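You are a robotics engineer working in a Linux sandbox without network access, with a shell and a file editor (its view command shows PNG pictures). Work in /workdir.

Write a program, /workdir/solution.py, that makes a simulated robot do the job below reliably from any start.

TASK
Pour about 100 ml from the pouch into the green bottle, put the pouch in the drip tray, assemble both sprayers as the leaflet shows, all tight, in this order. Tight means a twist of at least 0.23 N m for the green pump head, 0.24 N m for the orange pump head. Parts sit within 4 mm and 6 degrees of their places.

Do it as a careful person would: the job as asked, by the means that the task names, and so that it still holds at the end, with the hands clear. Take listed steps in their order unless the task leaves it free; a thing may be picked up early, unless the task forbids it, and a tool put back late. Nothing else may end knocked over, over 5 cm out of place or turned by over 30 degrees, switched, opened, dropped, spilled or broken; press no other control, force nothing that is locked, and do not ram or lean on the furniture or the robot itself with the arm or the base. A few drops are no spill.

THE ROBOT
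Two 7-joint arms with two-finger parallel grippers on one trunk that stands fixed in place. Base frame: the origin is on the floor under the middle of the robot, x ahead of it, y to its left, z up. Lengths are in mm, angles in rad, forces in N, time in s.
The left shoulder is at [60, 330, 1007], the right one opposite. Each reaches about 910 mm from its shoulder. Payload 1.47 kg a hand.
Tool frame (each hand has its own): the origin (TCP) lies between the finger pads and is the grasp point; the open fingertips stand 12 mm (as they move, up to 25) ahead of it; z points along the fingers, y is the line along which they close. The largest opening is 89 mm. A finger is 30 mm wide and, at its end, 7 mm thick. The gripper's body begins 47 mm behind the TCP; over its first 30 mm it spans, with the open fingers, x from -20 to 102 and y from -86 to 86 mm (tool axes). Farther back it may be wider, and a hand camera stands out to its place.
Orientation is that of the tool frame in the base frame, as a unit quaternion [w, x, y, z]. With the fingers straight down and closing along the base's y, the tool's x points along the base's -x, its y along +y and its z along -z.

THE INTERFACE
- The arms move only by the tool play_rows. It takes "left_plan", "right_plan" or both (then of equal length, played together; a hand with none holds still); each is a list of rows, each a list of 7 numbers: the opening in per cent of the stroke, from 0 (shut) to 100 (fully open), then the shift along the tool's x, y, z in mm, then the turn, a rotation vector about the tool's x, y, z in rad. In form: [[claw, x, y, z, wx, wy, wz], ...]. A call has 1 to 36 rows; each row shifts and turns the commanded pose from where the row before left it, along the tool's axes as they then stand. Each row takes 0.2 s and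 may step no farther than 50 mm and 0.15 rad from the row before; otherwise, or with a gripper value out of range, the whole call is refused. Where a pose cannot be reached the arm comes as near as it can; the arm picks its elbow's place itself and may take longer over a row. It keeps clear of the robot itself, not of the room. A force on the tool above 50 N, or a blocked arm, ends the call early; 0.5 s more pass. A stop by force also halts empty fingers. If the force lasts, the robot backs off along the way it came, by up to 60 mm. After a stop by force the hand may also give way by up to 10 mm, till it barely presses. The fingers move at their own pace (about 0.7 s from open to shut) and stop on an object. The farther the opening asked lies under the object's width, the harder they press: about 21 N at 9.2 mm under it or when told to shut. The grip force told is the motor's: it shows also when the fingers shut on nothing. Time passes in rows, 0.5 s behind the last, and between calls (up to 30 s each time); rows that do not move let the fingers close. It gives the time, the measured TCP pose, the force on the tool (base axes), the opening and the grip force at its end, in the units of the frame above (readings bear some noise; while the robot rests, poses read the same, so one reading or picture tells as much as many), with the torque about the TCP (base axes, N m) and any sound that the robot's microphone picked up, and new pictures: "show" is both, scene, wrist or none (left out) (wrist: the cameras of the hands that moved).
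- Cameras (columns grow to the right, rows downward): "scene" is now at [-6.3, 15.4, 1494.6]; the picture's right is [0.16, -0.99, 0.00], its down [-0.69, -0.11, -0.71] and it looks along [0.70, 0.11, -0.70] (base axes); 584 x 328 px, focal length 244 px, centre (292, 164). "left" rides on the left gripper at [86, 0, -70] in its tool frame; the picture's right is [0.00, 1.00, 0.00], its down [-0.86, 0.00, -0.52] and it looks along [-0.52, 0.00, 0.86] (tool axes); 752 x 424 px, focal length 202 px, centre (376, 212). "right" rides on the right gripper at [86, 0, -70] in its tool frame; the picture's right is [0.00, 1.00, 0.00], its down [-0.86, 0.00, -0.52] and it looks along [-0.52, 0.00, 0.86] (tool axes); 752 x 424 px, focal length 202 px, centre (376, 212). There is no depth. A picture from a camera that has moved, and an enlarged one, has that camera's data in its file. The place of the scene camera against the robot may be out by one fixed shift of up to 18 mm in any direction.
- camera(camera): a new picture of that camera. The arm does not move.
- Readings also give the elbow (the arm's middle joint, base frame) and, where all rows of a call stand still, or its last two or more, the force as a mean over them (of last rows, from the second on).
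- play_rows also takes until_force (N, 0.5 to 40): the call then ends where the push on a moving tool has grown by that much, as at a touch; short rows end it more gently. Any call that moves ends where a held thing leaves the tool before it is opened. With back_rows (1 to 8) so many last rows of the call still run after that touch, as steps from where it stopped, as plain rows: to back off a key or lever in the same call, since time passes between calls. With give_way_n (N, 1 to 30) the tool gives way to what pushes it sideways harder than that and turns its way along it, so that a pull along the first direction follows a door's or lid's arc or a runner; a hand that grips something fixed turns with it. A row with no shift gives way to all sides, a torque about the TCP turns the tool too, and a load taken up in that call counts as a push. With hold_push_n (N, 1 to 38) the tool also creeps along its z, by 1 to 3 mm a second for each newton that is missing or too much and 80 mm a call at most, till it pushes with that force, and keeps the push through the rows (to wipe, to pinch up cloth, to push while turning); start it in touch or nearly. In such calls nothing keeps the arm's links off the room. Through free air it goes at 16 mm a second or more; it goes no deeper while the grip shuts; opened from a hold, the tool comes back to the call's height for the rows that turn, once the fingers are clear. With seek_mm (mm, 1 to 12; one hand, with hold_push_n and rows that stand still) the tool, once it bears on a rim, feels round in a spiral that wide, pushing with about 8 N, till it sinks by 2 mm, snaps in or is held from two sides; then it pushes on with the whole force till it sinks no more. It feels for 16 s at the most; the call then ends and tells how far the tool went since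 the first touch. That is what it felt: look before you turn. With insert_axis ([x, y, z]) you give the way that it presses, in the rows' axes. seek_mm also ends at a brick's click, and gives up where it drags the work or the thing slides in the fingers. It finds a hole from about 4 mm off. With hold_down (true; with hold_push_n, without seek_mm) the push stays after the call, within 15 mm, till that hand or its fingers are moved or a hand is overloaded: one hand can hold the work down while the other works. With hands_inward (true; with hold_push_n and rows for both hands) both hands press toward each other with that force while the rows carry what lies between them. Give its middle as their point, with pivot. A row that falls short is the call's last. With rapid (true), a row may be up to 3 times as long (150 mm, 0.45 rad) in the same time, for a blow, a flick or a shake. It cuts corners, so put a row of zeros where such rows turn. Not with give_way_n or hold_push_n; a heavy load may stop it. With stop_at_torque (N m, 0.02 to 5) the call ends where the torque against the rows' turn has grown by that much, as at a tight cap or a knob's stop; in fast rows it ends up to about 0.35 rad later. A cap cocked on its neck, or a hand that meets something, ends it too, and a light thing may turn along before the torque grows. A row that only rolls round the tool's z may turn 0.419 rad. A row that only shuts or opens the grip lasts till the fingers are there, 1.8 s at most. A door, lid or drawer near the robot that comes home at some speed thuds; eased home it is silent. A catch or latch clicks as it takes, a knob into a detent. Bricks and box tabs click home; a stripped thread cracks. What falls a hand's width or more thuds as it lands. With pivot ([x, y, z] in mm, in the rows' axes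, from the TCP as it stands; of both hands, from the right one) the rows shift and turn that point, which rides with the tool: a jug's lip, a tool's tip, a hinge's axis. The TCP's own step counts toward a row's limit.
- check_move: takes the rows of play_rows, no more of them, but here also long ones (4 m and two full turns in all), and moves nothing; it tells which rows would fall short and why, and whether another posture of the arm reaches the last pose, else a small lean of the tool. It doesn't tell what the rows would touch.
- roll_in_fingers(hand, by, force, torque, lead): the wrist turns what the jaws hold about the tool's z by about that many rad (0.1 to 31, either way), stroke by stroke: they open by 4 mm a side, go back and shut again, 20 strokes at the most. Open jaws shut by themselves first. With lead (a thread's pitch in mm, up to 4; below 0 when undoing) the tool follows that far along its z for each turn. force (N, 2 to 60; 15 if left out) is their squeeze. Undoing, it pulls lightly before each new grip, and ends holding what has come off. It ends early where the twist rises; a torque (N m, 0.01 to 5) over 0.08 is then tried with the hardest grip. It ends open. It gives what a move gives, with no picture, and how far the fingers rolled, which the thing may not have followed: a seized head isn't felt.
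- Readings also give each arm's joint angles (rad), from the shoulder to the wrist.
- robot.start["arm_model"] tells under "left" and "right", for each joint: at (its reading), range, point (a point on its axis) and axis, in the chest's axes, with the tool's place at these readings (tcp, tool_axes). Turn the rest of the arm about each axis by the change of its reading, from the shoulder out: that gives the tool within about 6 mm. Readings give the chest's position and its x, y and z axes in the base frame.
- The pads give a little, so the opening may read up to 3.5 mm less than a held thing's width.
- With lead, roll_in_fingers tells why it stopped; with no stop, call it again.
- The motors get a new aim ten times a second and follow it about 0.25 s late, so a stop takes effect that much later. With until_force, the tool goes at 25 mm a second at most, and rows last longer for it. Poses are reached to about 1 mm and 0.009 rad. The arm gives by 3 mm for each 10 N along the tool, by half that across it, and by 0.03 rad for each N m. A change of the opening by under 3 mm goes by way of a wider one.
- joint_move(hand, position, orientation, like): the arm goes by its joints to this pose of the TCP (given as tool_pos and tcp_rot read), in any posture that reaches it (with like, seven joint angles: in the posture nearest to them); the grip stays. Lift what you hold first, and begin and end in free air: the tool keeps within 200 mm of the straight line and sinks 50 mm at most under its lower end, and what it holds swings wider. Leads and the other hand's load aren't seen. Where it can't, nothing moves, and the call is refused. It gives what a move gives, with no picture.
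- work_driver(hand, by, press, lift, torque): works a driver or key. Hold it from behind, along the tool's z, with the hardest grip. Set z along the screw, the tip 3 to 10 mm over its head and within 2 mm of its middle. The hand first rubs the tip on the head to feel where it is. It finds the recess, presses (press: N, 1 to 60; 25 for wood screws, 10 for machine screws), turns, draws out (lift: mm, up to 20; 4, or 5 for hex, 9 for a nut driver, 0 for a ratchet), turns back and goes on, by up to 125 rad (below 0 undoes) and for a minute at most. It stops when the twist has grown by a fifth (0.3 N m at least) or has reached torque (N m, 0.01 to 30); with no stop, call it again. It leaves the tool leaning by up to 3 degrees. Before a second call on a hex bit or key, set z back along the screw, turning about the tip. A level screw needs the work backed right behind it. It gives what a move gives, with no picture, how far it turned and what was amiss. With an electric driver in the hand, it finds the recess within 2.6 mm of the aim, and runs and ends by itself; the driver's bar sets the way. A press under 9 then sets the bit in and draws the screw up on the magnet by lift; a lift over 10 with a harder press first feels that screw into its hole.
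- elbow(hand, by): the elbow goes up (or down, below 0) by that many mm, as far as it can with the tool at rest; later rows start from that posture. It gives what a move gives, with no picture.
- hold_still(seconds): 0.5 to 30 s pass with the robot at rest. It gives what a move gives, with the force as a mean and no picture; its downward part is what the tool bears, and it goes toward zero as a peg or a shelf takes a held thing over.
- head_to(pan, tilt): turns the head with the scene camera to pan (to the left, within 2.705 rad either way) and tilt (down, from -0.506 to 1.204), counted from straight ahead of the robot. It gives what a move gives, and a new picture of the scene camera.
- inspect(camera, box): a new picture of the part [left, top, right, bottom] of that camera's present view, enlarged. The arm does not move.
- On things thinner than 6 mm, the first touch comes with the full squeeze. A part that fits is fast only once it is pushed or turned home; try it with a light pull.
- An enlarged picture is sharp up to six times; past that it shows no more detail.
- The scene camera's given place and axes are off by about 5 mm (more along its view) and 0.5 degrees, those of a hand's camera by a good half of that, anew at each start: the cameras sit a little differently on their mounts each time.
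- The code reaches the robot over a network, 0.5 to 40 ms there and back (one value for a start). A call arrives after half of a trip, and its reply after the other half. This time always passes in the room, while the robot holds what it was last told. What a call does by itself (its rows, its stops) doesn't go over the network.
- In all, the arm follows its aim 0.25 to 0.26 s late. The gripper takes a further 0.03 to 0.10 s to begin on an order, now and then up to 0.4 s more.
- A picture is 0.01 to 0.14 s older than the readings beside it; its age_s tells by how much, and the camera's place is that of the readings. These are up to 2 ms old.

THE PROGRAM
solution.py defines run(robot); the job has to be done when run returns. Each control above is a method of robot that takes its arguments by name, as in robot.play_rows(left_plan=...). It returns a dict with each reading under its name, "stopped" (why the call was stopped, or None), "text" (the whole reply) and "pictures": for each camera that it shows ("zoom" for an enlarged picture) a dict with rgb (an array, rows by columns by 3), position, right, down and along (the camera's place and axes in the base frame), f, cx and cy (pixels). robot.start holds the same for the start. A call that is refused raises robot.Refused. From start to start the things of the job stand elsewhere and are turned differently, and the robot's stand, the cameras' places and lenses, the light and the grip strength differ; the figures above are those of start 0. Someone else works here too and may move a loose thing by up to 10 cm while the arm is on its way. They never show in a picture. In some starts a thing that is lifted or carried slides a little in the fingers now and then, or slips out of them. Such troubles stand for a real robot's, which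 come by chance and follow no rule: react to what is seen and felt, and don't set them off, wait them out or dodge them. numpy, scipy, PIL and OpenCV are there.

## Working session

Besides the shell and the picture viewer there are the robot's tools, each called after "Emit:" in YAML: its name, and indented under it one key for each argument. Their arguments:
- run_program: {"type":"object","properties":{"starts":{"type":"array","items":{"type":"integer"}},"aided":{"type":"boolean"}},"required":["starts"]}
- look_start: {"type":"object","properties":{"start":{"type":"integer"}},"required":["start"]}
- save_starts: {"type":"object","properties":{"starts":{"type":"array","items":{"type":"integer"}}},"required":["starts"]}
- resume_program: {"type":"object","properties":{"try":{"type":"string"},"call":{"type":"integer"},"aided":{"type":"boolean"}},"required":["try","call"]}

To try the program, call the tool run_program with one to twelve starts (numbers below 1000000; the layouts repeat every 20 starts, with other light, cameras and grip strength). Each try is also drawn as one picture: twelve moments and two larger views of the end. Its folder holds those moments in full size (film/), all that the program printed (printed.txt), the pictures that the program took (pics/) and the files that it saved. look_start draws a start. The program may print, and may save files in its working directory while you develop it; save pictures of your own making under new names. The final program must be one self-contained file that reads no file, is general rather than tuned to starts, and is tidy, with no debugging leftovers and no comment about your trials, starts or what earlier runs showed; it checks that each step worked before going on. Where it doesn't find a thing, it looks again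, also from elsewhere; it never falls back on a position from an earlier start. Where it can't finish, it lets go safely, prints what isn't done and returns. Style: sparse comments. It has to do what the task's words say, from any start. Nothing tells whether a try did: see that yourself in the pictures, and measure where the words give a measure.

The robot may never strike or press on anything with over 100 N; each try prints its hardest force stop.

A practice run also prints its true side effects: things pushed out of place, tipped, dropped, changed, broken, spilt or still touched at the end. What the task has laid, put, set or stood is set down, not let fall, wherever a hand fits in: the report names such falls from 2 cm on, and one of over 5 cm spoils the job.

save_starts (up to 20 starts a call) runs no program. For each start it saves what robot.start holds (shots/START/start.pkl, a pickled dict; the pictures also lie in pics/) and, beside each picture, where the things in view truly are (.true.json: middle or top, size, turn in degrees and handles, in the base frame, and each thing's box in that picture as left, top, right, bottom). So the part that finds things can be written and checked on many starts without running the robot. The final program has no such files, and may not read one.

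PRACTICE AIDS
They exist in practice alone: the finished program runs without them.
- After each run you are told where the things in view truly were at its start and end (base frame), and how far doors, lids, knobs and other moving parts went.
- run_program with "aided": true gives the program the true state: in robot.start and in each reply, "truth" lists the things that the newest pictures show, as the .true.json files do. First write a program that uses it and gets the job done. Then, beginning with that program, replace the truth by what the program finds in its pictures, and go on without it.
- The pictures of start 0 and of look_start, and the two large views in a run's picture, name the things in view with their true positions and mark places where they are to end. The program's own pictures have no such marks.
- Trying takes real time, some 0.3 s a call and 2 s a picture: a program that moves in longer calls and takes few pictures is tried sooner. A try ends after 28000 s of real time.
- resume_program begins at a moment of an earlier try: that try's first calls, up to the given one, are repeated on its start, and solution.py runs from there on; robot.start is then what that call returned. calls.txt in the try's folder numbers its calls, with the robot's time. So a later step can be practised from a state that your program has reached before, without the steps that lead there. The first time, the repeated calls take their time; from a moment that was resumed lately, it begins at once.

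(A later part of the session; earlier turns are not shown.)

```bash
cd /workdir/dev; cat src/20_models.py; cat hook.py modes.py mk.sh
```

```text
# ---------------------------------------------------------------- the things

TABLE, MAT = 740.0, 749.0


def beads(a, b, radius):
    """Rows of x, y, z, radius for a string of balls from a to b."""
    count = int(np.ceil(norm(np.subtract(a, b)) / radius)) + 1
    return np.linspace([*a, radius], [*b, radius], count)


def post(radius, low, high):
    return rod(low * Z, high * Z, radius)


def rings(*profile, x=0.0):
    """Points on circles round an upright axis, given as radius and height."""
    return np.vstack([radius * heading(rad(np.arange(0, 360, 15))) + [x, 0, z] for radius, z in profile])


def mirrored(*points):
    return np.vstack([points, np.multiply(points, [1, -1, 1])]).astype(float)


def prism(half_width, *profile):
    return mirrored(*[(x, half_width, z) for x, z in profile])


def attitudes(*ways):
    """Orientations from pairs of a rotation vector in degrees and a count of bearings."""
    return np.vstack([turn(np.outer(np.arange(count) * 2 * np.pi / count, Z)) @ turn(rad(tipped))
                      for tipped, count in ways])


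class Shape:
    """Solids stand for a thing at rest, balls for it when carried, patches for how it looks.

    A patch is a colour ("own" is the thing's) and points that span it. The first patch
    shows about `span` mm wide, at one of the `heights` over the table. The thing rests in one
    of its `stances`, `perch` mm over the ground. Its outline may be `rough` by so many mm,
    and a share of it is `vivid` enough to be seen.
    """

    def __init__(self, solids, balls=(), patches=(), stances=None, span=None, heights=None,
                 is_round=False, perch=0, rough=0.4, vivid=1.0):
        self.solids, self.patches = solids, patches
        self.balls = np.vstack([np.zeros((0, 4)), *balls])
        self.stances, self.span, self.heights = stances, span, heights
        self.perch, self.rough, self.vivid = perch, rough, vivid
        self.spins = attitudes((0 * X, 12 if is_round else 1))
        self.is_round = is_round

    def alike(self, A, B):
        """Whether the thing is turned about the same way at these poses."""
        return (A * B)[..., :3, [2] if self.is_round else [0, 2]].sum(-2).min(-1) > 0.8


ANY_SIDE = attitudes((0 * X, 8), (90 * X, 6), (-90 * X, 6), (180 * X, 6))
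SHAPES = {
    "holder": Shape(
        [block([-120, -42, 0], [120, 42, 38])],
        [beads([-103, y, 19], [103, y, 19], 19) for y in (-25, 25)],
        [("green", rings((35, 38.3), x=-75)), ("orange", rings((35, 38.3), x=75))],
        attitudes((0 * X, 24)), (60, 80), [45]),
    "pouch": Shape(
        [block([-52, -28, 0], [52, 28, 125]), block([-60, -20, 125], [60, 20, 190]),
         block([-63, -10, 190], [63, 10, 251])],
        [beads([x, 0, 26], [x * 1.2, 0, 170], 26) for x in (-28, 0, 28)]
        + [beads([-50, 0, z], [50, 0, z], 14) for z in (208, 237)],
        [("purple", mirrored((-54, 0, 0), (54, 0, 0), (-59, 0, 130), (59, 0, 130), (-62, 0, 251),
                             (15, 0, 251), (61, 0, 230), (0, 28, 0), (-32, 22, 0), (32, 22, 0),
                             (0, 28, 100), (-30, 22, 100), (30, 22, 100), (0, 20, 160)))],
        attitudes((0 * X, 12)), (120, 400), [130], rough=2.0, vivid=0.72),
    "bottle": Shape(
        [post(26, 0, 122), post(17, 122, 150)],
        [beads([0, 0, 26], [0, 0, 104], 26), beads([0, 0, 133], [0, 0, 133], 17)]
        + [beads([x, -13, 8], [x, 13, 8], 8) for x in (-13, 13)],
        [("own", rings((26.2, 52), (26.2, 102)))],
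        attitudes((0 * X, 1), (90 * X, 5)), (42, 85), [85, 40], is_round=True, vivid=0.9),
    "tube": Shape(
        [post(3.5, 0, 140), post(16.5, 139, 144), post(6.5, 144, 156)],
        [beads([0, 0, 4], [0, 0, 130], 4)],
        [("white", rings((16.5, 141), (16.5, 143), (6.5, 156)))],
        attitudes((0 * X, 1)), (26, 44), [175], is_round=True, perch=21),
    "fallen tube": Shape(
        [post(3.5, 0, 125), post(16.5, 125, 144), post(6.5, 144, 156)],
        [beads([0, 0, 4], [0, 0, 125], 3), beads([0, 0, 141], [0, 0, 141], 15)],
        [("white", rings((3, 0), (3, 1), (16.5, 142), (6.5, 156)))],
        attitudes((84.5 * X, 16)), (110, 175), [18], is_round=True),
    "head": Shape(
        [post(21, 0, 22), post(9, 22, 34), block([-22, -8, 32], [24, 8, 52]),
         block([24, -6, 36], [42, 6, 48])],
        [beads([x, -9, 9], [x, 9, 9], 9) for x in (-9, 9)] + [beads([-14, 0, 42], [34, 0, 42], 9)],
        [("own", rings((21, 0), (21, 20), (19.5, 22))),
         ("white", np.vstack([prism(8, (-22, 34), (-22, 52), (24, 34), (24, 52)),
                              prism(6, (34, 37), (34, 49)), prism(3, (42, 40), (42, 46)),
                              rings((8, 24))[::3]]))],
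        attitudes((0 * X, 8), (111 * X, 8), (-111 * X, 8), (-90 * Y, 8)), (30, 56), [22], vivid=0.85),
    "hood": Shape(
        [block([-30.5, -11.5, 0], [30.5, 11.5, 25])],
        [beads([-20, 0, 12], [20, 0, 12], 11.5)],
        [("own", prism(11.5, (-30.2, 0), (-27.9, 9.7), (-20.8, 19.1), (-16.5, 21.1), (-10, 23.5),
                       (8, 24.5), (17.8, 23.4), (30.1, 22), (30.1, 6.2), (19.5, 0)))],
        ANY_SIDE, (38, 76), [20]),
    "trigger": Shape(
        [block([-31.5, -9.5, 0], [-10.7, 9.5, 10]), block([-10.7, -6.5, 0], [31.5, 6.5, 14])],
        [beads([-27, y, 5], [-15, y, 5], 5) for y in (-4.5, 4.5)] + [beads([-8, 0, 6], [26, 0, 10], 6)],
        [("own", np.vstack([prism(9.5, (-31.5, 0), (-31.5, 10), (-11, 0), (-11, 10)),
                            prism(6.5, (10.5, 0), (22.5, 4), (30.6, 11.3), (28.8, 13.4))]))],
        ANY_SIDE, (38, 76), [12]),
    "nozzle": Shape(
        [post(9, 0, 17)], [beads([0, 0, 8.5], [0, 0, 8.5], 8.5)],
        [("own", rings((8.9, 0), (8.9, 14), (5.75, 17)))],
        attitudes((0 * X, 1), (180 * X, 1), (90 * X, 8)), (12, 30), [14], is_round=True),
    "tray": Shape([block([-90, -47.5, 0], [90, 47.5, 12])]),
    "stand": Shape([block([-48, -32, 0], [48, 32, 159])]),
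    "mat": Shape([block([-170, -440, 0], [170, 440, 9])]),
}


class Thing:
    """Something on the table or in a hand. What is seated on it rides along."""

    def __init__(self, kind, colour=None):
        self.kind, self.colour, self.T = kind, colour, None
        self.parent, self.riders, self.views, self.pieces = None, [], [], [self]
        self.wet = kind == "pouch"
        self.look_like(SHAPES[kind])

    def look_like(self, shape):
        self.shape = shape
        self.patches = [(self.colour if hue == "own" else hue, points) for hue, points in shape.patches]
        self.outline = np.vstack([points for _, points in self.patches] or [rings((100, 8))])

    def __str__(self):
        return f"{self.colour} {self.kind}" if self.colour else self.kind

    def family(self):
        return [self] + [thing for rider in self.riders for thing in rider.family()]

    def move(self, T):
        for rider in self.riders:
            rider.move(T @ inv(self.T) @ rider.T)
        self.T = T

    def seat_on(self, parent):
        self.parent = parent
        parent.riders.append(self)

    def merge(self, part):
        """Take on a part of the same colour, which from now on is seen as one with it."""
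        part.seat_on(self)
        self.pieces.append(part)
        self.widen(apply(inv(self.T) @ part.T, part.outline))

    def widen(self, points):
        self.outline = np.vstack([self.patches[0][1], points])
        self.patches = [(self.colour, self.outline)]

    def resting(self, orientations, spot, ground):
        """Its poses on the ground, with the first patch over the spot."""
        poses = pose(spot) @ orientations @ pose(-self.patches[0][1].mean(0))
        poses[..., 2, 3] += ground - self.footing(poses)
        return poses

    def footing(self, poses):
        """The height of the ground that would bear it at each pose."""
        return apply(poses, np.vstack([0 * Z, self.outline]))[..., 2].min(-1) - self.shape.perch

    def middle(self):
        return apply(self.T, self.outline.mean(0))

    def solids(self):
        return [] if self.T is None else [solid.moved(self.T) for solid in self.shape.solids]


def solids_of(things):
    return [solid for thing in things for solid in thing.solids()]


import pickle, builtins, sys, time, traceback, json
_job=[]; _t0=time.time(); _log=open('log.txt','w')
def log(*a): builtins.print(*a,file=_log,flush=True)
def print(*a):
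    log('##',*a,'cpu %.0f wall %.0f'%(time.process_time(),time.time()-_t0))
    if str(a[0]).startswith('Setback'): log('##  ',[f'{f.name}:{f.lineno}' for f in traceback.extract_tb(sys.exc_info()[2]) if f.name!='w']); _P(open(f'setback{_job[0].robot.n}.pk','wb')).dump((0,_job[0].__dict__))
    if not str(a[0]).startswith('Done'): builtins.print(str(a[0])[:100])
np.set_printoptions(precision=2, suppress=True, linewidth=200)
_N={'bottle':'bottle','head':'pump head','trigger':'trigger lever','nozzle':'nozzle','hood':'sprayer hood'}
_M={'bottle':[0,0,75],'head':[1,0,26],'trigger':[0,0,7],'nozzle':[0,0,8.4],'hood':[0,0,12.2],'holder':[0,0,19],'pouch':[0,0,125.4],'tube':[0,0,78],'tray':[0,0,4]}
class Proxy:
    def __init__(s,r): s.r=r; s.start=r.start; s.Refused=r.Refused; s.n=0; s.truth={}; s.last={}
    def __getattr__(s,name):
        def f(**k):
            s.n+=1; assert s.n<4000; t0=time.time(); assert t0-_t0<LIMIT,'wall limit'
            try: r=getattr(s.r,name)(**k)
            except s.Refused as e: log(f'#{s.n} REFUSED',name,str(e)[:200]); raise
            for h in (_job[0].hands if _job and name=='joint_move' else ()):
                if h.load and h.name==k['hand'] and h.load.kind in s.drops:
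                    s.drops.remove(h.load.kind); log('## FORCED DROP',h.load,r[h.name+'_tool_pos']); s.n+=2
                    s.r.play_rows(**{h.name+'_plan':[[min(100,h.width+30),0,0,0,0,0,0]]}); r=s.r.play_rows(**{h.name+'_plan':[[0]*7]})
            new={}
            for t in r.get('truth') or []: new.setdefault(t['name'],[]).append(dict(t,n=s.n))
            s.truth.update(new); notes=s.watch(r,new)
            fr=sys._getframe(1); who=[]
            while fr and len(who)<3:
                if fr.f_code.co_name not in('call','play','go','wait','w'): who.append(fr.f_code.co_name)
                fr=fr.f_back
            who='<'.join(who)
            if 'left_tool_pos' in r:
                ex=[l for l in r['text'].split('\n') if 'reach' in l or not l.startswith(('t:', 'left_', 'right_', 'chest', 'head pan','left joints allow','right joints allow'))]
                hs=['left'] if 'left_plan' in k else ['right'] if 'right_plan' in k else [k['hand']] if 'hand' in k else ['left','right']
                log(f"#{s.n} t={r['t']:.0f} {who} ~{time.time()-t0:.1f}",*[f"{h[0].upper()} {r[h+'_tool_pos']} F{r.get(h+'_mean force',r[h+'_force'])} Tz{r[h+'_torque'][2]} w{r[h+'_width']}".replace(', ',' ') for h in hs],' | '.join(ex))
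            else: log(f'#{s.n} pic {k["camera"]} {who} ~{time.time()-t0:.1f}')
            for x in notes: log(x)
            return r
        return f
    def watch(s,r,new):
        out=[]
        if 'left_tool_pos' not in r: return out
        Ts={h:pose(r[h+'_tool_pos'],Rotation.from_quat(np.roll(r[h+'_tcp_rot'],-1)).as_matrix()) for h in('left','right')}
        held={_tn(h.load):h.name for h in(_job[0].hands if _job else()) if h.load}
        for name,cs in new.items():
            if name in held: cs=[min(cs,key=lambda c:norm(at(Ts[held[name]])-c.get('centre',c.get('top'))))]
            if len(cs)>1: s.last.pop(name,0); continue
            c=cs[0]; p=np.array(c.get('centre',c.get('top')),float); h=held.get(name); q=apply(inv(Ts[h]),p) if h else p
            l=s.last.get(name)
            if l and l[0]==h and norm(l[1]-q)<2.5: continue
            if l and l[0]==h and (h or name!='dip tube'): out.append(f"!! {'slid' if h else 'moved'} {name} by {((Ts[h][:3,:3] if h else np.eye(3))@(q-l[1])).round()} tilt {l[2]}>{c.get('tilt')} yaw {c.get('yaw')}")
            s.last[name]=(h,q,c.get('tilt'))
        return out
def _tn(t): return {'holder':'bottle holder','pouch':'pouch','tray':'spray drip','tube':'dip tube'}.get(t.kind) or f'{t.colour} {_N.get(t.kind)}'
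def _err(job,t):
    c=job.robot.truth.get(_tn(t))
    if t.T is None or t.kind not in _M: return ''
    m=apply(t.T,_M[t.kind])
    if not c: return f'{t} at {m.round(1)} yaw {np.degrees(bearing(t.T[:3,0])):.0f} lean {np.degrees(lean(t.T)):.0f}'
    c=min(c,key=lambda c:norm(m-c.get('centre',c.get('top'))))
    dy=0 if len(t.shape.spins)>1 else np.degrees(wrap(bearing(t.T[:3,0])-rad(c['yaw'])))
    if t.kind=='tray': dy=(dy+90)%180-90
    e=np.r_[m-c.get('centre',c.get('top')),dy,np.degrees(lean(t.T))-c.get('tilt',0)].round(1)
    return f"{t} err {e} tilt {c.get('tilt')} age {job.robot.n-c['n']}"
def _wrap(cls,name,after):
    f=getattr(cls,name)
    def w(self,*a,**k):
        r=f(self,*a,**k); after(self,*a); return r
    setattr(cls,name,w)
_wrap(Cell,'survey',lambda s:[log('== survey',_err(s,t)) for t in s.loose()+[s.tray]])
_wrap(Cell,'first_sight',lambda s,v:[log('== mount',at(h.mount),rotvec(h.mount[:3,:3])*1000,h.grey) for h in s.hands])
_wrap(Cell,'study',lambda s,t:log('== study',_err(s,t)))
_wrap(Cell,'restudy',lambda s,h,t:log('== restudy',_err(s,t)))
_wrap(Cell,'confirm',lambda s,h,t:log('== confirm',_err(s,t)))
_wrap(Cell,'examine',lambda s,h,*o:log('== examine',*[_err(s,t) for t in(h.load,*o)],'in hand',at(h.hold@h.grip.T).round(1),np.degrees(rotvec((h.hold@h.grip.T)[:3,:3])).round(1)))
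_filling=filling
def filling(*a):
    r=_filling(*a); log('   level %.0f'%r); return r
_align,_recognise=align,recognise
def align(t,poses,views,*a,**k):
    r=_align(t,poses,views,*a,**k)
    if sys._getframe(1).f_code.co_name in('refine','confirm','pour'): i=(r[1]-.12*(np.arange(len(poses))>0)).argmax(); log('   fit',t,len(views),'q',r[1][i].round(2),'moved',(apply(r[0][i],_M[t.kind])-apply(poses[0],_M[t.kind])).round(1),np.degrees(twist(poses[0],r[0][i])).round(1))
    return r
def recognise(t,*a):
    r=_recognise(t,*a); (r[1]>.3 or sys._getframe(1).f_code.co_name=='study') and log('   rec',t,at(r[0]).round(),'lean %.0f q %.2f lead %.2f'%(np.degrees(lean(r[0])),*r[1:])); return r
_photo=Cell.photo; _shots=open('shots.pk','wb')
def w(s,hand,*a,**k):
    v=_photo(s,hand,*a,**k); v.n=s.robot.n
    pickle.dump(dict(n=v.n,truth=s.robot.truth,who=[f.name for f in traceback.extract_stack()[-4:-1]],hand=hand.name,given=v.given,f=v.f,centre=v.centre,mount=hand.mount,grey=hand.grey,screens=[(x.T,x.half,x.radius) for x in v.screens],T={str(t):t.T for t in s.things},pieces={str(t):[str(p) for p in t.pieces[1:]] for t in s.things}),_shots); _shots.flush()
    return v
Cell.photo=w
_known={**{k:globals()[k] for k in('Job','Hand','Thing','Solid','View','Linkage','Grip')},**{'S'+k:v for k,v in SHAPES.items()},**{f'G{k}{i}':g for k,v in {**GRIPS,**{'r'+k:v for k,v in RESCUES.items()},'b':BODY_GRIPS,'h':HEAD_GRIPS}.items() for i,g in enumerate(v)}}
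_ids={id(v):k for k,v in _known.items()}
class _P(pickle.Pickler):
    def persistent_id(s,o): return 'none' if isinstance(o,(Proxy,View)) else _ids.get(id(o))
class _U(pickle.Unpickler):
    def persistent_load(s,k): return _known.get(k)
_attempt=Job.attempt
def w(s,step,*a):
    k=w.k; w.k+=1; _job[:]=[s]
    if RESUME and k<RESUME[1] or k>=STOP or k not in _steps: return True
    if RESUME and k==RESUME[1]:
        r=s.robot; n,d=_U(open(f'/workdir/runs/{RESUME[0]}/state{k}.pk','rb')).load(); s.__dict__.update(d); s.robot=r; r.n=n
        for h in s.hands: h.cell=s
        for t in s.things:
            if t.kind=='bottle' and t.parent and len(t.outline)==48: t.widen(rings((35,30.3)))
    s.wait(); _P(open(f'state{k}.pk','wb')).dump((s.robot.n,s.__dict__)); log('## STEP',k,step.__name__,*a,'at call',s.robot.n)
    try:
        ok=_attempt(s,step,*a)
        if not ok and k>=9: log('## FAILED STEP',k); s.free_hands(keep=()); return True
        return ok
    except Exception: log('## CRASH',traceback.format_exc()); raise
w.k=0; Job.attempt=w
_run=run
def run(robot):
    p=Proxy(robot)
    global _steps
    mode=next((m for n,m in MODES.items() if pickle.load(open(f'/workdir/shots/{n}/start.pkl','rb'))['left_tool_pos']==robot.start['left_tool_pos']),'all').split()
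    p.drops=mode[1:]; log('## MODE',mode)
    _steps={'g':[2,3,7,9,10,11,15]+[5]*('tube' in mode),'o':[2,4,8,12,13,14,15]+[6]*('tube' in mode),'all':range(99),'dry':range(2,99)}[mode[0]]
    if mode[0] in 'go':
        def line_up(s): s.swivel(s.parts['head',COLOURS[mode[0]=='o']],bearing(s.holder.T[:3,0])); s.park()
        Job.line_up=line_up
    if RESUME: p.start=pickle.load(open('/workdir/shots/0/start.pkl','rb'))
    _run(p)
LIMIT=2900
MODES={0:'g',1:'g',3:'o',6:'g',17:'g',10:'o',8:'g hood',9:'o trigger',11:'g nozzle',15:'o head',16:'g tube',14:'o bottle'}
#!/bin/bash
# mk.sh [stop] [tries] [resume_dir k]
cd /workdir/dev; (cat src/*.py | sed "s/for self.setbacks in range(6)/for self.setbacks in range(${2:-6})/"; echo; echo "STOP=${1:-99}"; if [ -n "$3" ]; then echo "RESUME=('$3',$4)"; else echo "RESUME=None"; fi; cat modes.py hook.py) > ../solution.py; python3 -m py_compile ../solution.py
[ -n "$3" ] && grep "STEP $4 " /workdir/runs/$3/log.txt; true
```

```bash
cd /workdir/dev; cat src/10_geom.py src/30_views.py src/35_fit.py
```

```text
"""Fill the green bottle from the pouch, stow the pouch and assemble both sprayers.

Poses are 4x4 matrices in the base frame; lengths are in mm.
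"""
import collections
import contextlib
import functools
import itertools

import cv2
import numpy as np
from scipy import ndimage, optimize
from scipy.sparse import csgraph
from scipy.spatial.transform import Rotation

X, Y, Z = np.eye(3)
rad = np.radians
CHANCE = np.random.default_rng(0)


class Trouble(Exception):
    """A step did not work out."""


class NoWay(Trouble):
    """An arm cannot get to a pose."""


class Slipped(Trouble):
    """A thing has left the fingers."""


# ---------------------------------------------------------------- geometry

def norm(v):
    return np.sqrt(np.sum(np.square(v), axis=-1))


def unit(v):
    return v / np.maximum(norm(v), 1e-9)[..., None]


def dot(a, b):
    return np.sum(a * b, axis=-1)


def wrap(angle):
    return (angle + np.pi) % (2 * np.pi) - np.pi


def heading(angle):
    return np.stack([np.cos(angle), np.sin(angle), np.zeros_like(angle)], -1)


def bearing(v):
    return np.arctan2(v[..., 1], v[..., 0])


def rot(v):
    v = np.array(v, float)
    return Rotation.from_rotvec(v.reshape(-1, 3)).as_matrix().reshape(v.shape + (3,))


def rotvec(R):
    return Rotation.from_matrix(np.array(R).reshape(-1, 3, 3)).as_rotvec().reshape(R.shape[:-1])


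def pose(p=(0, 0, 0), R=np.eye(3)):
    p = np.asarray(p, float)
    T = np.zeros(np.broadcast_shapes(p.shape[:-1], R.shape[:-2]) + (4, 4))
    T[..., :3, :3], T[..., :3, 3], T[..., 3, 3] = R, p, 1
    return T


def turn(v):
    return pose(R=rot(v))


def upright(p, yaw):
    return pose(p, rot(np.multiply.outer(yaw, Z)))


def axes(z, x):
    """Rotation with the given z axis and its x axis as near to x as can be."""
    z = unit(z)
    x = unit(x - z * dot(x, z)[..., None])
    return np.stack(np.broadcast_arrays(x, np.cross(z, x), z), -1)


def inv(T):
    return np.linalg.inv(T)


def at(T):
    return T[..., :3, 3]


def apply(T, points):
    points = np.asarray(points, float)
    origin = at(T) if points.ndim == 1 else at(T)[..., None, :]
    return points @ np.swapaxes(T[..., :3, :3], -1, -2) + origin


def shifted(T, v):
    return pose(at(T) + v, T[..., :3, :3])


def backed(T, distance):
    return shifted(T, -distance * T[..., :3, 2])


def about(point, v):
    """The turn by rotation vector v about a point."""
    return pose(point) @ turn(v) @ pose(-point)


def twist(A, B):
    """Rotation vector, in the base frame, that turns A into B."""
    return rotvec(B[..., :3, :3] @ np.swapaxes(A[..., :3, :3], -1, -2))


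def lean(T):
    return np.arccos(np.clip(T[..., 2, 2], -1, 1))


def between(keys, step, angle):
    """Poses along straight legs through the key poses (axis -3), the first one included."""
    out = [keys[..., 0, :, :]]
    for k in range(1, keys.shape[-3]):
        A, B = keys[..., k - 1, :, :], keys[..., k, :, :]
        d, w = at(B) - at(A), twist(A, B)
        n = int(np.ceil(max(norm(d).max() / step, norm(w).max() / angle, 1)))
        out += [pose(at(A) + d * i / n, rot(w * i / n) @ A[..., :3, :3]) for i in range(1, n + 1)]
    return np.stack(out, -3)


def legs(*keys):
    return np.stack(np.broadcast_arrays(*keys), -3)


class Solid:
    """A box whose upright edges are grown by a radius; with no width it is a cylinder."""

    def __init__(self, T, half, radius=0.0):
        self.T, self.half, self.radius = T, np.array(half, float), radius

    def moved(self, T, pad=0.0):
        return Solid(T @ self.T, self.half + pad * Z, self.radius + pad)

    def extent(self):
        return np.abs(self.T[:3, :3]) @ (self.half + self.radius * (X + Y))

    def distance(self, points):
        d = np.abs((points - at(self.T)) @ self.T[:3, :3]) - self.half
        side = norm(np.maximum(d[..., :2], 0)) + np.minimum(d[..., :2].max(-1), 0) - self.radius
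        outside = np.hypot(np.maximum(side, 0), np.maximum(d[..., 2], 0))
        return outside + np.minimum(np.maximum(side, d[..., 2]), 0)


def block(low, high):
    low, high = np.array(low, float), np.array(high, float)
    return Solid(pose((low + high) / 2), np.abs(high - low) / 2)


def rod(a, b, radius):
    a, b = np.array(a, float), np.array(b, float)
    side = X if abs(unit(b - a)[0]) < 0.9 else Y
    return Solid(pose((a + b) / 2, axes(b - a, side)), [0, 0, norm(b - a) / 2], radius)


ROOMY = 20.0


def clearance(centres, radii, solids):
    """Least gap, up to ROOMY, between each set of balls (axis -2) and the solids."""
    points = centres.reshape(-1, 3)
    r = np.broadcast_to(radii, centres.shape[:-1]).ravel()
    gap = np.full(len(points), ROOMY)
    x, y, z = np.ascontiguousarray(points.T)
    bottom = z - r - ROOMY
    for solid in solids:
        middle, extent = at(solid.T), solid.extent()
        near = np.flatnonzero(bottom < middle[2] + extent[2])
        near = near[np.abs(y[near] - middle[1]) < r[near] + extent[1] + ROOMY]
        near = near[np.abs(x[near] - middle[0]) < r[near] + extent[0] + ROOMY]
        if len(near):
            gap[near] = np.minimum(gap[near], solid.distance(points[near]) - r[near])
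    return gap.reshape(centres.shape[:-1]).min(-1)


# ---------------------------------------------------------------- pictures

COMPASS = heading(rad(np.arange(0, 360, 15)))[:, :2]
HUES = {  # from log red/green, log green/blue and log brightness, all against the mat
    "green": lambda a, b, light: (a < -0.3) & (b > 0.13),
    "orange": lambda a, b, light: (a + 0.3 * b > 0.66) & (b > 0.35) | (a > 0.36) & (b > 0.12) & (a > b + 0.08),
    "blue": lambda a, b, light: (a < -0.1) & (b < -0.05),
    "purple": lambda a, b, light: b - 0.15 * np.abs(a) < -0.15,
    "white": lambda a, b, light: (np.abs(a - 0.06) < 0.09) & (np.abs(b - 0.05) < 0.1) & (light > 0.3),
    "wood": lambda a, b, light: (a > 0.12) & (b > 0.2),
}


def blocked(eye, points, solids):
    """Whether one of the solids, taken as a box, lies between the eye and each point."""
    if not solids:
        return np.zeros(np.broadcast_shapes(eye.shape, points.shape)[:-1], bool)
    into = inv(np.array([solid.T for solid in solids]))
    half = np.array([solid.half + solid.radius * (X + Y) for solid in solids])
    a, b = (np.tensordot(p, into[:, :3, :3], (-1, -1)) + at(into) for p in (eye, points))
    step = 1 / (b - a + 1e-9)
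    first, last = (-a * step - half * np.abs(step)).max(-1), (-a * step + half * np.abs(step)).min(-1)
    return (np.maximum(first, 0) < np.minimum(last, 1)).any(-1)


class View:
    """A picture from a hand's camera, with the solids that may hide things in it."""

    def __init__(self, picture, hand, screens):
        self.rgb = np.ascontiguousarray(picture["rgb"], np.uint8)
        self.given = pose(picture["position"], axes(np.array(picture["along"]), np.array(picture["right"])))
        self.f, self.centre = picture["f"], np.array([picture["cx"], picture["cy"]]) - 0.5
        self.size = np.array(self.rgb.shape[1::-1])
        self.hand, self.screens = hand, screens
        self.found = {}

    @property
    def T(self):
        return self.given @ self.hand.mount

    def project(self, points):
        T = self.T
        d = (points - at(T)) @ T[:3, :3]
        return self.centre + self.f * d[..., :2] / np.maximum(d[..., 2:], 1)

    def rays(self, pixels):
        d = (pixels - self.centre) / self.f
        return unit(np.concatenate([d, np.ones_like(d[..., :1])], -1)) @ self.T[:3, :3].T

    def frames(self, pixels):
        return ((pixels > 2) & (pixels < self.size - 3)).all(-1)

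    def sample(self, image, points):
        """Values of an image like this one at points in space, nan where it doesn't show them."""
        pixels = self.project(points)
        u, v = np.moveaxis(np.clip(pixels.round(), 0, self.size - 1).astype(int), -1, 0)
        values = image[v, u].astype(float)
        values[~self.frames(pixels)] = np.nan
        return values

    def mask(self, hue):
        smooth = cv2.GaussianBlur(self.rgb.astype(np.float32), (0, 0), 0.9)
        r, g, b = cv2.split(np.log((smooth + 4) / (self.hand.grey + 4).astype(np.float32)))
        return HUES[hue](r - g, g - b, g).astype(np.uint8)

    def blobs(self, hue):
        """For each blob of this colour, how far it reaches in each direction of the compass."""
        if hue not in self.found:
            contours = cv2.findContours(self.mask(hue), cv2.RETR_LIST, cv2.CHAIN_APPROX_SIMPLE)[0]
            self.found[hue] = np.reshape([(c[:, 0] @ COMPASS.T).max(0) + 1 for c in contours
                                          if cv2.contourArea(c, True) < -8], (-1, len(COMPASS)))
        return self.found[hue]


def mismatch(a, b, pixels):
    """By how many pixels the rays through matched points of two views miss each other."""
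    u, v, base = a.rays(pixels[:, :2]), b.rays(pixels[:, 2:]), at(b.T) - at(a.T)
    return np.cross(u, v) @ base / np.hypot(norm(np.cross(base, v)) / a.f, norm(np.cross(base, u)) / b.f)


def calibrate(views, hands):
    """Find how each camera sits on its mount, from details that several pictures share."""
    sift, matcher = cv2.SIFT_create(900, contrastThreshold=0.02), cv2.BFMatcher()
    details = [(view, *sift.detectAndCompute(cv2.cvtColor(view.rgb, cv2.COLOR_RGB2GRAY), None))
               for view in views]
    pairs = []
    for (a, spots_a, keys_a), (b, spots_b, keys_b) in itertools.combinations(details, 2):
        if min(len(spots_a), len(spots_b)) > 5 and norm(at(a.T) - at(b.T)) > 80:
            same = np.reshape([spots_a[m.queryIdx].pt + spots_b[m.trainIdx].pt
                               for m, n in matcher.knnMatch(keys_a, keys_b, 2)
                               if m.distance < 0.7 * n.distance], (-1, 4)) - 0.25
            sound = np.abs(mismatch(a, b, same)) < 0.025 * min(a.f, b.f)
            if sound.sum() > max(8, len(same) / 2):
                pairs.append((a, b, same[sound]))

    def misses(offsets):
        for hand, offset in zip(hands, offsets.reshape(-1, 6)):
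            hand.mount = pose(offset[:3], rot(offset[3:] / 500))
        return np.concatenate([offsets / 15] + [mismatch(*pair) for pair in pairs])

    offsets = np.zeros(6 * len(hands))
    for pixels in (3, 0.6):
        offsets = optimize.least_squares(misses, offsets, loss="cauchy", f_scale=pixels, xtol=1e-3).x
    misses(offsets)


# ---------------------------------------------------------------- fitting shapes to pictures

def contacts(thing, poses, view, slack, screens):
    """Compare the outline of the thing, at each of the poses, with the blobs inside it.

    For each patch and compass direction this gives the outermost point, the direction in space,
    how many mm the blobs reach beyond that point, and how uncertain that is (inf if hidden).
    """
    T, rows, out = view.T, np.arange(len(poses))[:, None], []
    for hue, points in thing.patches:
        P = apply(poses, points)
        pixels = view.project(P)
        reach = pixels @ COMPASS.T
        outer = reach.argmax(1)
        scale = np.abs((P[rows, outer] - at(T)) @ T[:3, 2]) / view.f
        shown = view.frames(pixels)
        if thing.kind == "bottle":  # only the near side of the label shows its colour
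            outward = unit(points * (X + Y)) @ np.swapaxes(poses[:, :3, :3], 1, 2)
            facing = dot(outward, unit(at(T) - P))
            shown &= (facing > -0.14) & (facing.max(1, keepdims=True) > 0.45)
        P, shown = P[rows, outer], shown[rows, outer]
        sight, margin = unit(P - at(T)), slack + 2 * thing.shape.rough
        if screens is not None:
            mirrored_in_pad = blocked(at(T), P + 5 * sight, view.screens)
            shown &= ~blocked(at(T), P, screens) & ~mirrored_in_pad
            margin = margin + 6 * mirrored_in_pad
        blobs = view.blobs(hue)
        inside = (blobs < (reach.max(1) + margin / scale + 1)[:, None]).all(-1)
        seen = np.where(inside[..., None], blobs, -1e4).max(1, initial=-1e4)
        across = COMPASS @ T[:3, :2].T
        across = unit(across - T[:3, 2] * (dot(sight, across) / (sight @ T[:3, 2]))[..., None])
        blur = thing.shape.rough + scale * (1 + view.f / 1500)
        out.append((P, across, (seen - reach.max(1)) * scale, np.where(shown, blur, np.inf)))
    return out


def align(thing, poses, views, slacks, screens=None, stiffness=np.eye(6) * 1e-3):
    """Refine each of the poses. Also gives the share of the outline that fits, and how much was seen.

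    The stiffness weighs shifts (mm) and turns (rad) away from the given poses.
    """
    centre = thing.outline.mean(0)
    moved = np.zeros((len(poses), 6, 1))
    for slack in slacks:
        found = [c for view in views for c in contacts(thing, poses, view, slack, screens)]
        P, across, miss, blur = (np.concatenate(column, 1) for column in zip(*found))
        middle = apply(poses, centre)
        J = np.concatenate([across, np.cross(P - middle[:, None], across)], -1)
        weight = 1 / (1 + (miss / (blur + 0.4 * slack - 0.7)) ** 2) ** 2 / blur ** 2
        weighted = np.swapaxes(J * weight[..., None], 1, 2)
        step = np.linalg.solve(weighted @ J + stiffness + np.diag([0.01] * 3 + [10] * 3),
                               weighted @ miss[..., None] - stiffness @ moved)
        moved += step
        poses = pose(step[:, :3, 0]) @ about(middle, step[:, 3:, 0]) @ poses
    shown = np.isfinite(blur)
    fitting = shown / (1 + ((miss - (J @ step)[..., 0]) / blur) ** 2)
    fitting, shown = np.reshape([fitting, shown], (2, len(poses), len(views), -1, len(COMPASS))).sum((2, 4))
    return poses, (fitting / (thing.shape.vivid * shown + 4)).mean(1)


RESTING = np.diag([0, 0, 1e5, 1e9, 1e9, 0])


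def recognise(thing, spot, views, screens, ground):
    """The best pose of the thing with its first patch near this spot, how well it fits,
    and by how much it beats the best pose that is turned quite differently."""
    views = [view for view in views if view.frames(view.project(spot))] or views
    shape = thing.shape
    poses = thing.resting(shape.stances, spot, ground)
    slacks = max(shape.span[1] / 5, 20) * np.array([1, 0.8, 0.6, 0.4, 0.25])
    poses, quality = align(thing, poses, views, slacks, stiffness=RESTING)
    poses = poses[np.argsort(-quality)]
    distinct = ~np.tril(shape.alike(poses[:, None], poses), -1).any(1)
    level, resting = align(thing, poses[distinct][:5], views, (6, 3, 3), screens, RESTING)
    loose, tilted = align(thing, level, views, (*slacks, *np.geomspace(slacks[-1], 3, 3), 3), screens)
    poses, quality = np.vstack([level, loose]), np.append(resting, tilted - 0.09)
    quality -= 0.02 * np.maximum(np.abs(thing.footing(poses) - max(ground, MAT)) - 13, 0)
    quality -= 0.03 * (lean(poses) > 0.7)
    T = poses[quality.argmax()]
    lead = quality.max() - quality[~shape.alike(poses, T)].max(initial=0)
    if shape.is_round and abs(T[2, 2]) < 0.7:
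        T = neck_first(T, views) if thing.kind == "bottle" else T
        T = pose(at(T), axes(T[:3, 2], Z))
    return T, quality.max(), lead


def is_gone(thing, view, screens):
    """Whether the view plainly shows the thing's place without it."""
    hue, points = thing.patches[0]
    points, eye = apply(thing.T, points), at(view.T)
    pixels, sight = view.project(points), eye - thing.middle()
    if not view.frames(pixels).all() or norm(sight) > 400 or thing.kind == "bottle" and unit(sight)[2] > 0.75:
        return False
    if blocked(eye, points, [s.moved(np.eye(4), 4) for s in screens + view.screens]).any():
        return False
    inside = cv2.fillConvexPoly(np.zeros(view.size[::-1], np.uint8), cv2.convexHull(pixels.astype(np.int32)), 1)
    return view.mask(hue)[inside > 0].mean() < 0.05


def neck_first(T, views):
    """The label doesn't tell which way a bottle lies, but its foot is broad and bright."""
    flipped = T @ about(77 * Z, np.pi * T[2, :3])
    side = unit(np.cross(T[:3, 2], Z))

    def blue(T):
        points = apply(T, np.outer(range(6, 18, 2), Z))[:, None] + np.outer([-22, -20, 20, 22], side)
        return np.array([view.sample(view.rgb[..., 2], points) for view in views])

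    return T if np.nansum(blue(T) - blue(flipped)) > 0 else flipped


CELL = 3
FLOOR_PLAN = [475, -750, 0] + CELL * np.moveaxis(np.mgrid[:160, :500, :1][..., 0], 0, -1)


def votes(views, hue, height, screens=()):
    """For each cell of the floor plan at this height: 1 if all views show the colour, -1 if none."""
    grid = FLOOR_PLAN + height * Z
    seen = np.array([view.sample(view.mask(hue), grid) for view in views])
    for view, values in zip(views, seen):
        shown = np.isfinite(values)
        values[shown] += np.where(blocked(at(view.T), grid[shown], screens), np.nan, 0)
    return 2 * np.nansum(seen, 0) / (np.isfinite(seen).sum(0) + 0.01) - 1


def rectangle(score, size, yaws, height):
    """The pose at which a rectangle covers the highest mean score of the floor plan, and that mean."""
    fits = []
    for yaw in yaws:
        spin = cv2.getRotationMatrix2D((250, 80), -yaw, 1) + [[0, 0, 20], [0, 0, 190]]
        means = cv2.boxFilter(cv2.warpAffine(score.astype(np.float32), spin, (540, 540), borderValue=-1),
                              -1, (size[1] // CELL | 1, size[0] // CELL | 1))
        _, top, _, where = cv2.minMaxLoc(cv2.GaussianBlur(means, (0, 0), 1.5))
        fits.append((top, yaw, *cv2.invertAffineTransform(spin) @ [*where, 1]))
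    top, yaw, column, row = max(fits)
    return upright(FLOOR_PLAN[0, 0] + [CELL * row, CELL * column, height], rad(yaw)), top


def find_mat(views):
    bare = ndimage.binary_fill_holes(votes(views, "wood", MAT) < 0)
    return rectangle(2.0 * bare - 1, (340, 880), np.arange(-12, 12.1, 0.4), TABLE)


def find_tray(views, screens):
    white = np.clip(2 * votes(views, "white", MAT + 9, screens) + 0.6, -1, 1)
    return rectangle(white, (180, 95), np.arange(0, 180, 2.0), MAT)


def spots(thing, views, lift=0):
    """Places at which several views show a blob like the thing's first patch."""
    half, (narrow, wide) = len(COMPASS) // 2, thing.shape.span
    places = [np.zeros((0, 3))]
    for view in views:
        blobs = view.blobs(thing.patches[0][0])
        rays, eye = view.rays(blobs @ COMPASS / half), at(view.T)
        for height in thing.shape.heights:
            way = (TABLE + lift + height - eye[2]) / rays[:, 2]
            span = (blobs[:, :half] + blobs[:, half:]).max(1) * way * (rays @ view.T[:3, 2]) / view.f
            places.append((eye + way[:, None] * rays)[(span > narrow) & (span < wide)])
    places = np.vstack(places)
    places = places[(np.abs(places[:, :2] - [700, 0]) < [250, 800]).all(1)]
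    while len(places) > 1:
        close = norm(places[:, None] - places) < 6 + narrow / 3
        group = close[close.sum(1).argmax()]
        if group.sum() < 2:
            break
        yield np.median(places[group], 0)
        places = places[~group]
```

```bash
cd /workdir/dev; cat ed.py mocks.sh mcs.sh; sed -n 1,60p src/40_kin.py; cat ../lg.sh ../lq.sh ../sm.sh
```

```text
def sub(f,*pairs):
    import glob
    p=glob.glob(f'/workdir/dev/src/{f}*.py')[0] if f[0].isdigit() else '/workdir/dev/'+f
    s=open(p).read()
    for a,b in zip(pairs[::2],pairs[1::2]):
        assert s.count(a)==1,(s.count(a),a)
        s=s.replace(a,b)
    open(p,'w').write(s)
#!/bin/bash
cd /workdir/dev; export OMP_NUM_THREADS=1 OPENBLAS_NUM_THREADS=1
echo "$@" | tr ' ' '\n' | timeout 570 xargs -P2 -I{} sh -c 'python3 mock.py {} > /tmp/mock{}.txt 2>&1'; for n in "$@"; do uniq -c /tmp/mock$n.txt | cut -c6-; rm -f /tmp/mock$n.txt; done
#!/bin/bash
# mcs.sh "layouts" N kinds...
cd /workdir/dev; export TRIES=2 OMP_NUM_THREADS=1 OPENBLAS_NUM_THREADS=1; L=$1; shift; rm -f /tmp/mc*.txt
echo $L | tr ' ' '\n' | timeout 560 xargs -P2 -I{} sh -c "python3 mc.py {} $* > /tmp/mc{}.txt 2>&1"; cat /tmp/mc*.txt | cut -d' ' -f1,2 | sort | uniq -c | tr -s ' \n' ' '; echo; grep -hv ' ok ' /tmp/mc*.txt | sed -E "s/ +/ /g; s/no hand can //; s/ FAIL//; s/ the (green|orange).*'//" | cut -c1-130 | head -30


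# ---------------------------------------------------------------- arm model

UPPER, FORE, WRIST = (52.5, 293.0), (77.5, 342.5), (76.0, 247.0)  # sideways offset, length
STRETCH = 640.0
UNBENT = 0.1  # below this angle of joint 6 the wrist is bent back
STROKE = 88.9
LENS = pose([86, 0, -70], axes(np.array([-0.517, 0, 0.856]), Y))


def tip(width):
    """How far the fingertips stand ahead of the TCP at this opening."""
    return np.sqrt(55.0 ** 2 - (width / 2 - 9) ** 2) - 30


def knuckle(width):
    return 47 + 0.38 * width, -41 - 0.08 * width - 0.0024 * width ** 2


def hand_balls(width):
    """Rows of x, y, z, radius that cover the hand, in the tool frame."""
    t, y = tip(width), width / 2
    ky, kz = knuckle(width)
    half = [(x, y + 3.5, t - z, 3.5) for x in (-11.5, 0, 11.5) for z in (3.5, 11)]
    half += [(x, y + 7, t - z, 8) for x in (-8, 8) for z in (18, 31)]
    half += [(0, y + 9, t - 45, 14), (0, (y + 9 + ky) / 2, (t - 45 + kz) / 2, 12),
             (0, ky, kz, 12), (0, ky - 15, kz - 14, 12), (0, 11, -67, 25), (0, 32, -67, 25),
             (0, 24, -95, 33), (0, 14, -128, 41), (0, 46, -160, 16), (-44, 6, -97, 15),
             (-44, 6, -113, 15)]
    middle = [(0, 0, -165, 45), (0, 0, -205, 50), (0, 0, -268, 62),
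              (90, 0, -82, 23), (65, 0, -103, 14), (48, 0, -115, 14)]
    return np.vstack([half, np.array(half) * [1, -1, 1, 1], middle])


def hand_solids(width):
    t, y = tip(width), width / 2
    ky, kz = knuckle(width)
    return [block([-15, y, t - 52], [15, y + 15, t]), block([-15, -y, t - 52], [15, -y - 15, t]),
            block([-9, -ky - 7, kz - 25], [9, ky + 7, kz + 14]),
            block([-22, -51, -80], [22, 51, -47]), block([-37, -51, -175], [37, 51, -80]),
            block([72, -14, -99], [107, 14, -65]), rod([85, 0, -88], [30, 0, -128], 9),
            block([-57, -16, -123], [0, 16, -87]), rod([0, 0, -175], [0, 0, -315], 48)]


def spin(a, b, angle):
    c, s = np.cos(angle)[..., None], np.sin(angle)[..., None]
    return c * a + s * b, c * b - s * a


def swing(a, b, axis):
    return np.arctan2(dot(np.cross(a, b), axis), dot(a, b))


class Linkage:
    """Kinematics of one arm. Every method takes batches."""

    def __init__(self, model, chest):
        self.shoulder = np.array(model["point"][0]) + chest
        flip = np.sign(model["axis"][0][2])
#!/bin/bash
# lg.sh rundir from to
awk -v a=$2 -v b=$3 '/^#[0-9]/{n=substr($1,2)+0} n>=a&&n<=b' /workdir/runs/$1/log.txt | grep -vE '^#[0-9]+ t=[0-9]+ photo' | sed -E 's/ ~[0-9.]*//; s/<sweep<travel//; s/photo<//; s/ +/ /g; s/ t=[0-9]+//; s/stopped in row [0-9]+ \([a-z ]+\): the force on the tool changed[^|]*/TOUCH /; s/<[a-z_]+ ([LR]) / \1 /; s/ age 0//g' | cut -c1-${4:-190}
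#!/bin/bash
/workdir/lg.sh "$@" | grep -vE 'jump| pic |settle|twist_felt| screw<| sweep|withdraw|jaws<seize|feel<clasp.*w[0-9.]+ $'
#!/bin/bash
for d in /workdir/runs/$1_*; do echo "${d##*_} $(grep STEP $d/log.txt | tail -1 | cut -c4-) $(tail -1 $d/log.txt | grep -o 'cpu.*')"; awk '/^#[0-9]/{n=$1} /^## STEP/{s=$3} /^## (Setback|CRASH)/{sub(/ cpu.*/,""); printf "  s%s %s %s",s,n,substr($0,13,90)} /^##   \[/{gsub(/:[0-9]+|\047|,/,""); print " " substr($0,14,90)}' $d/log.txt; done
```

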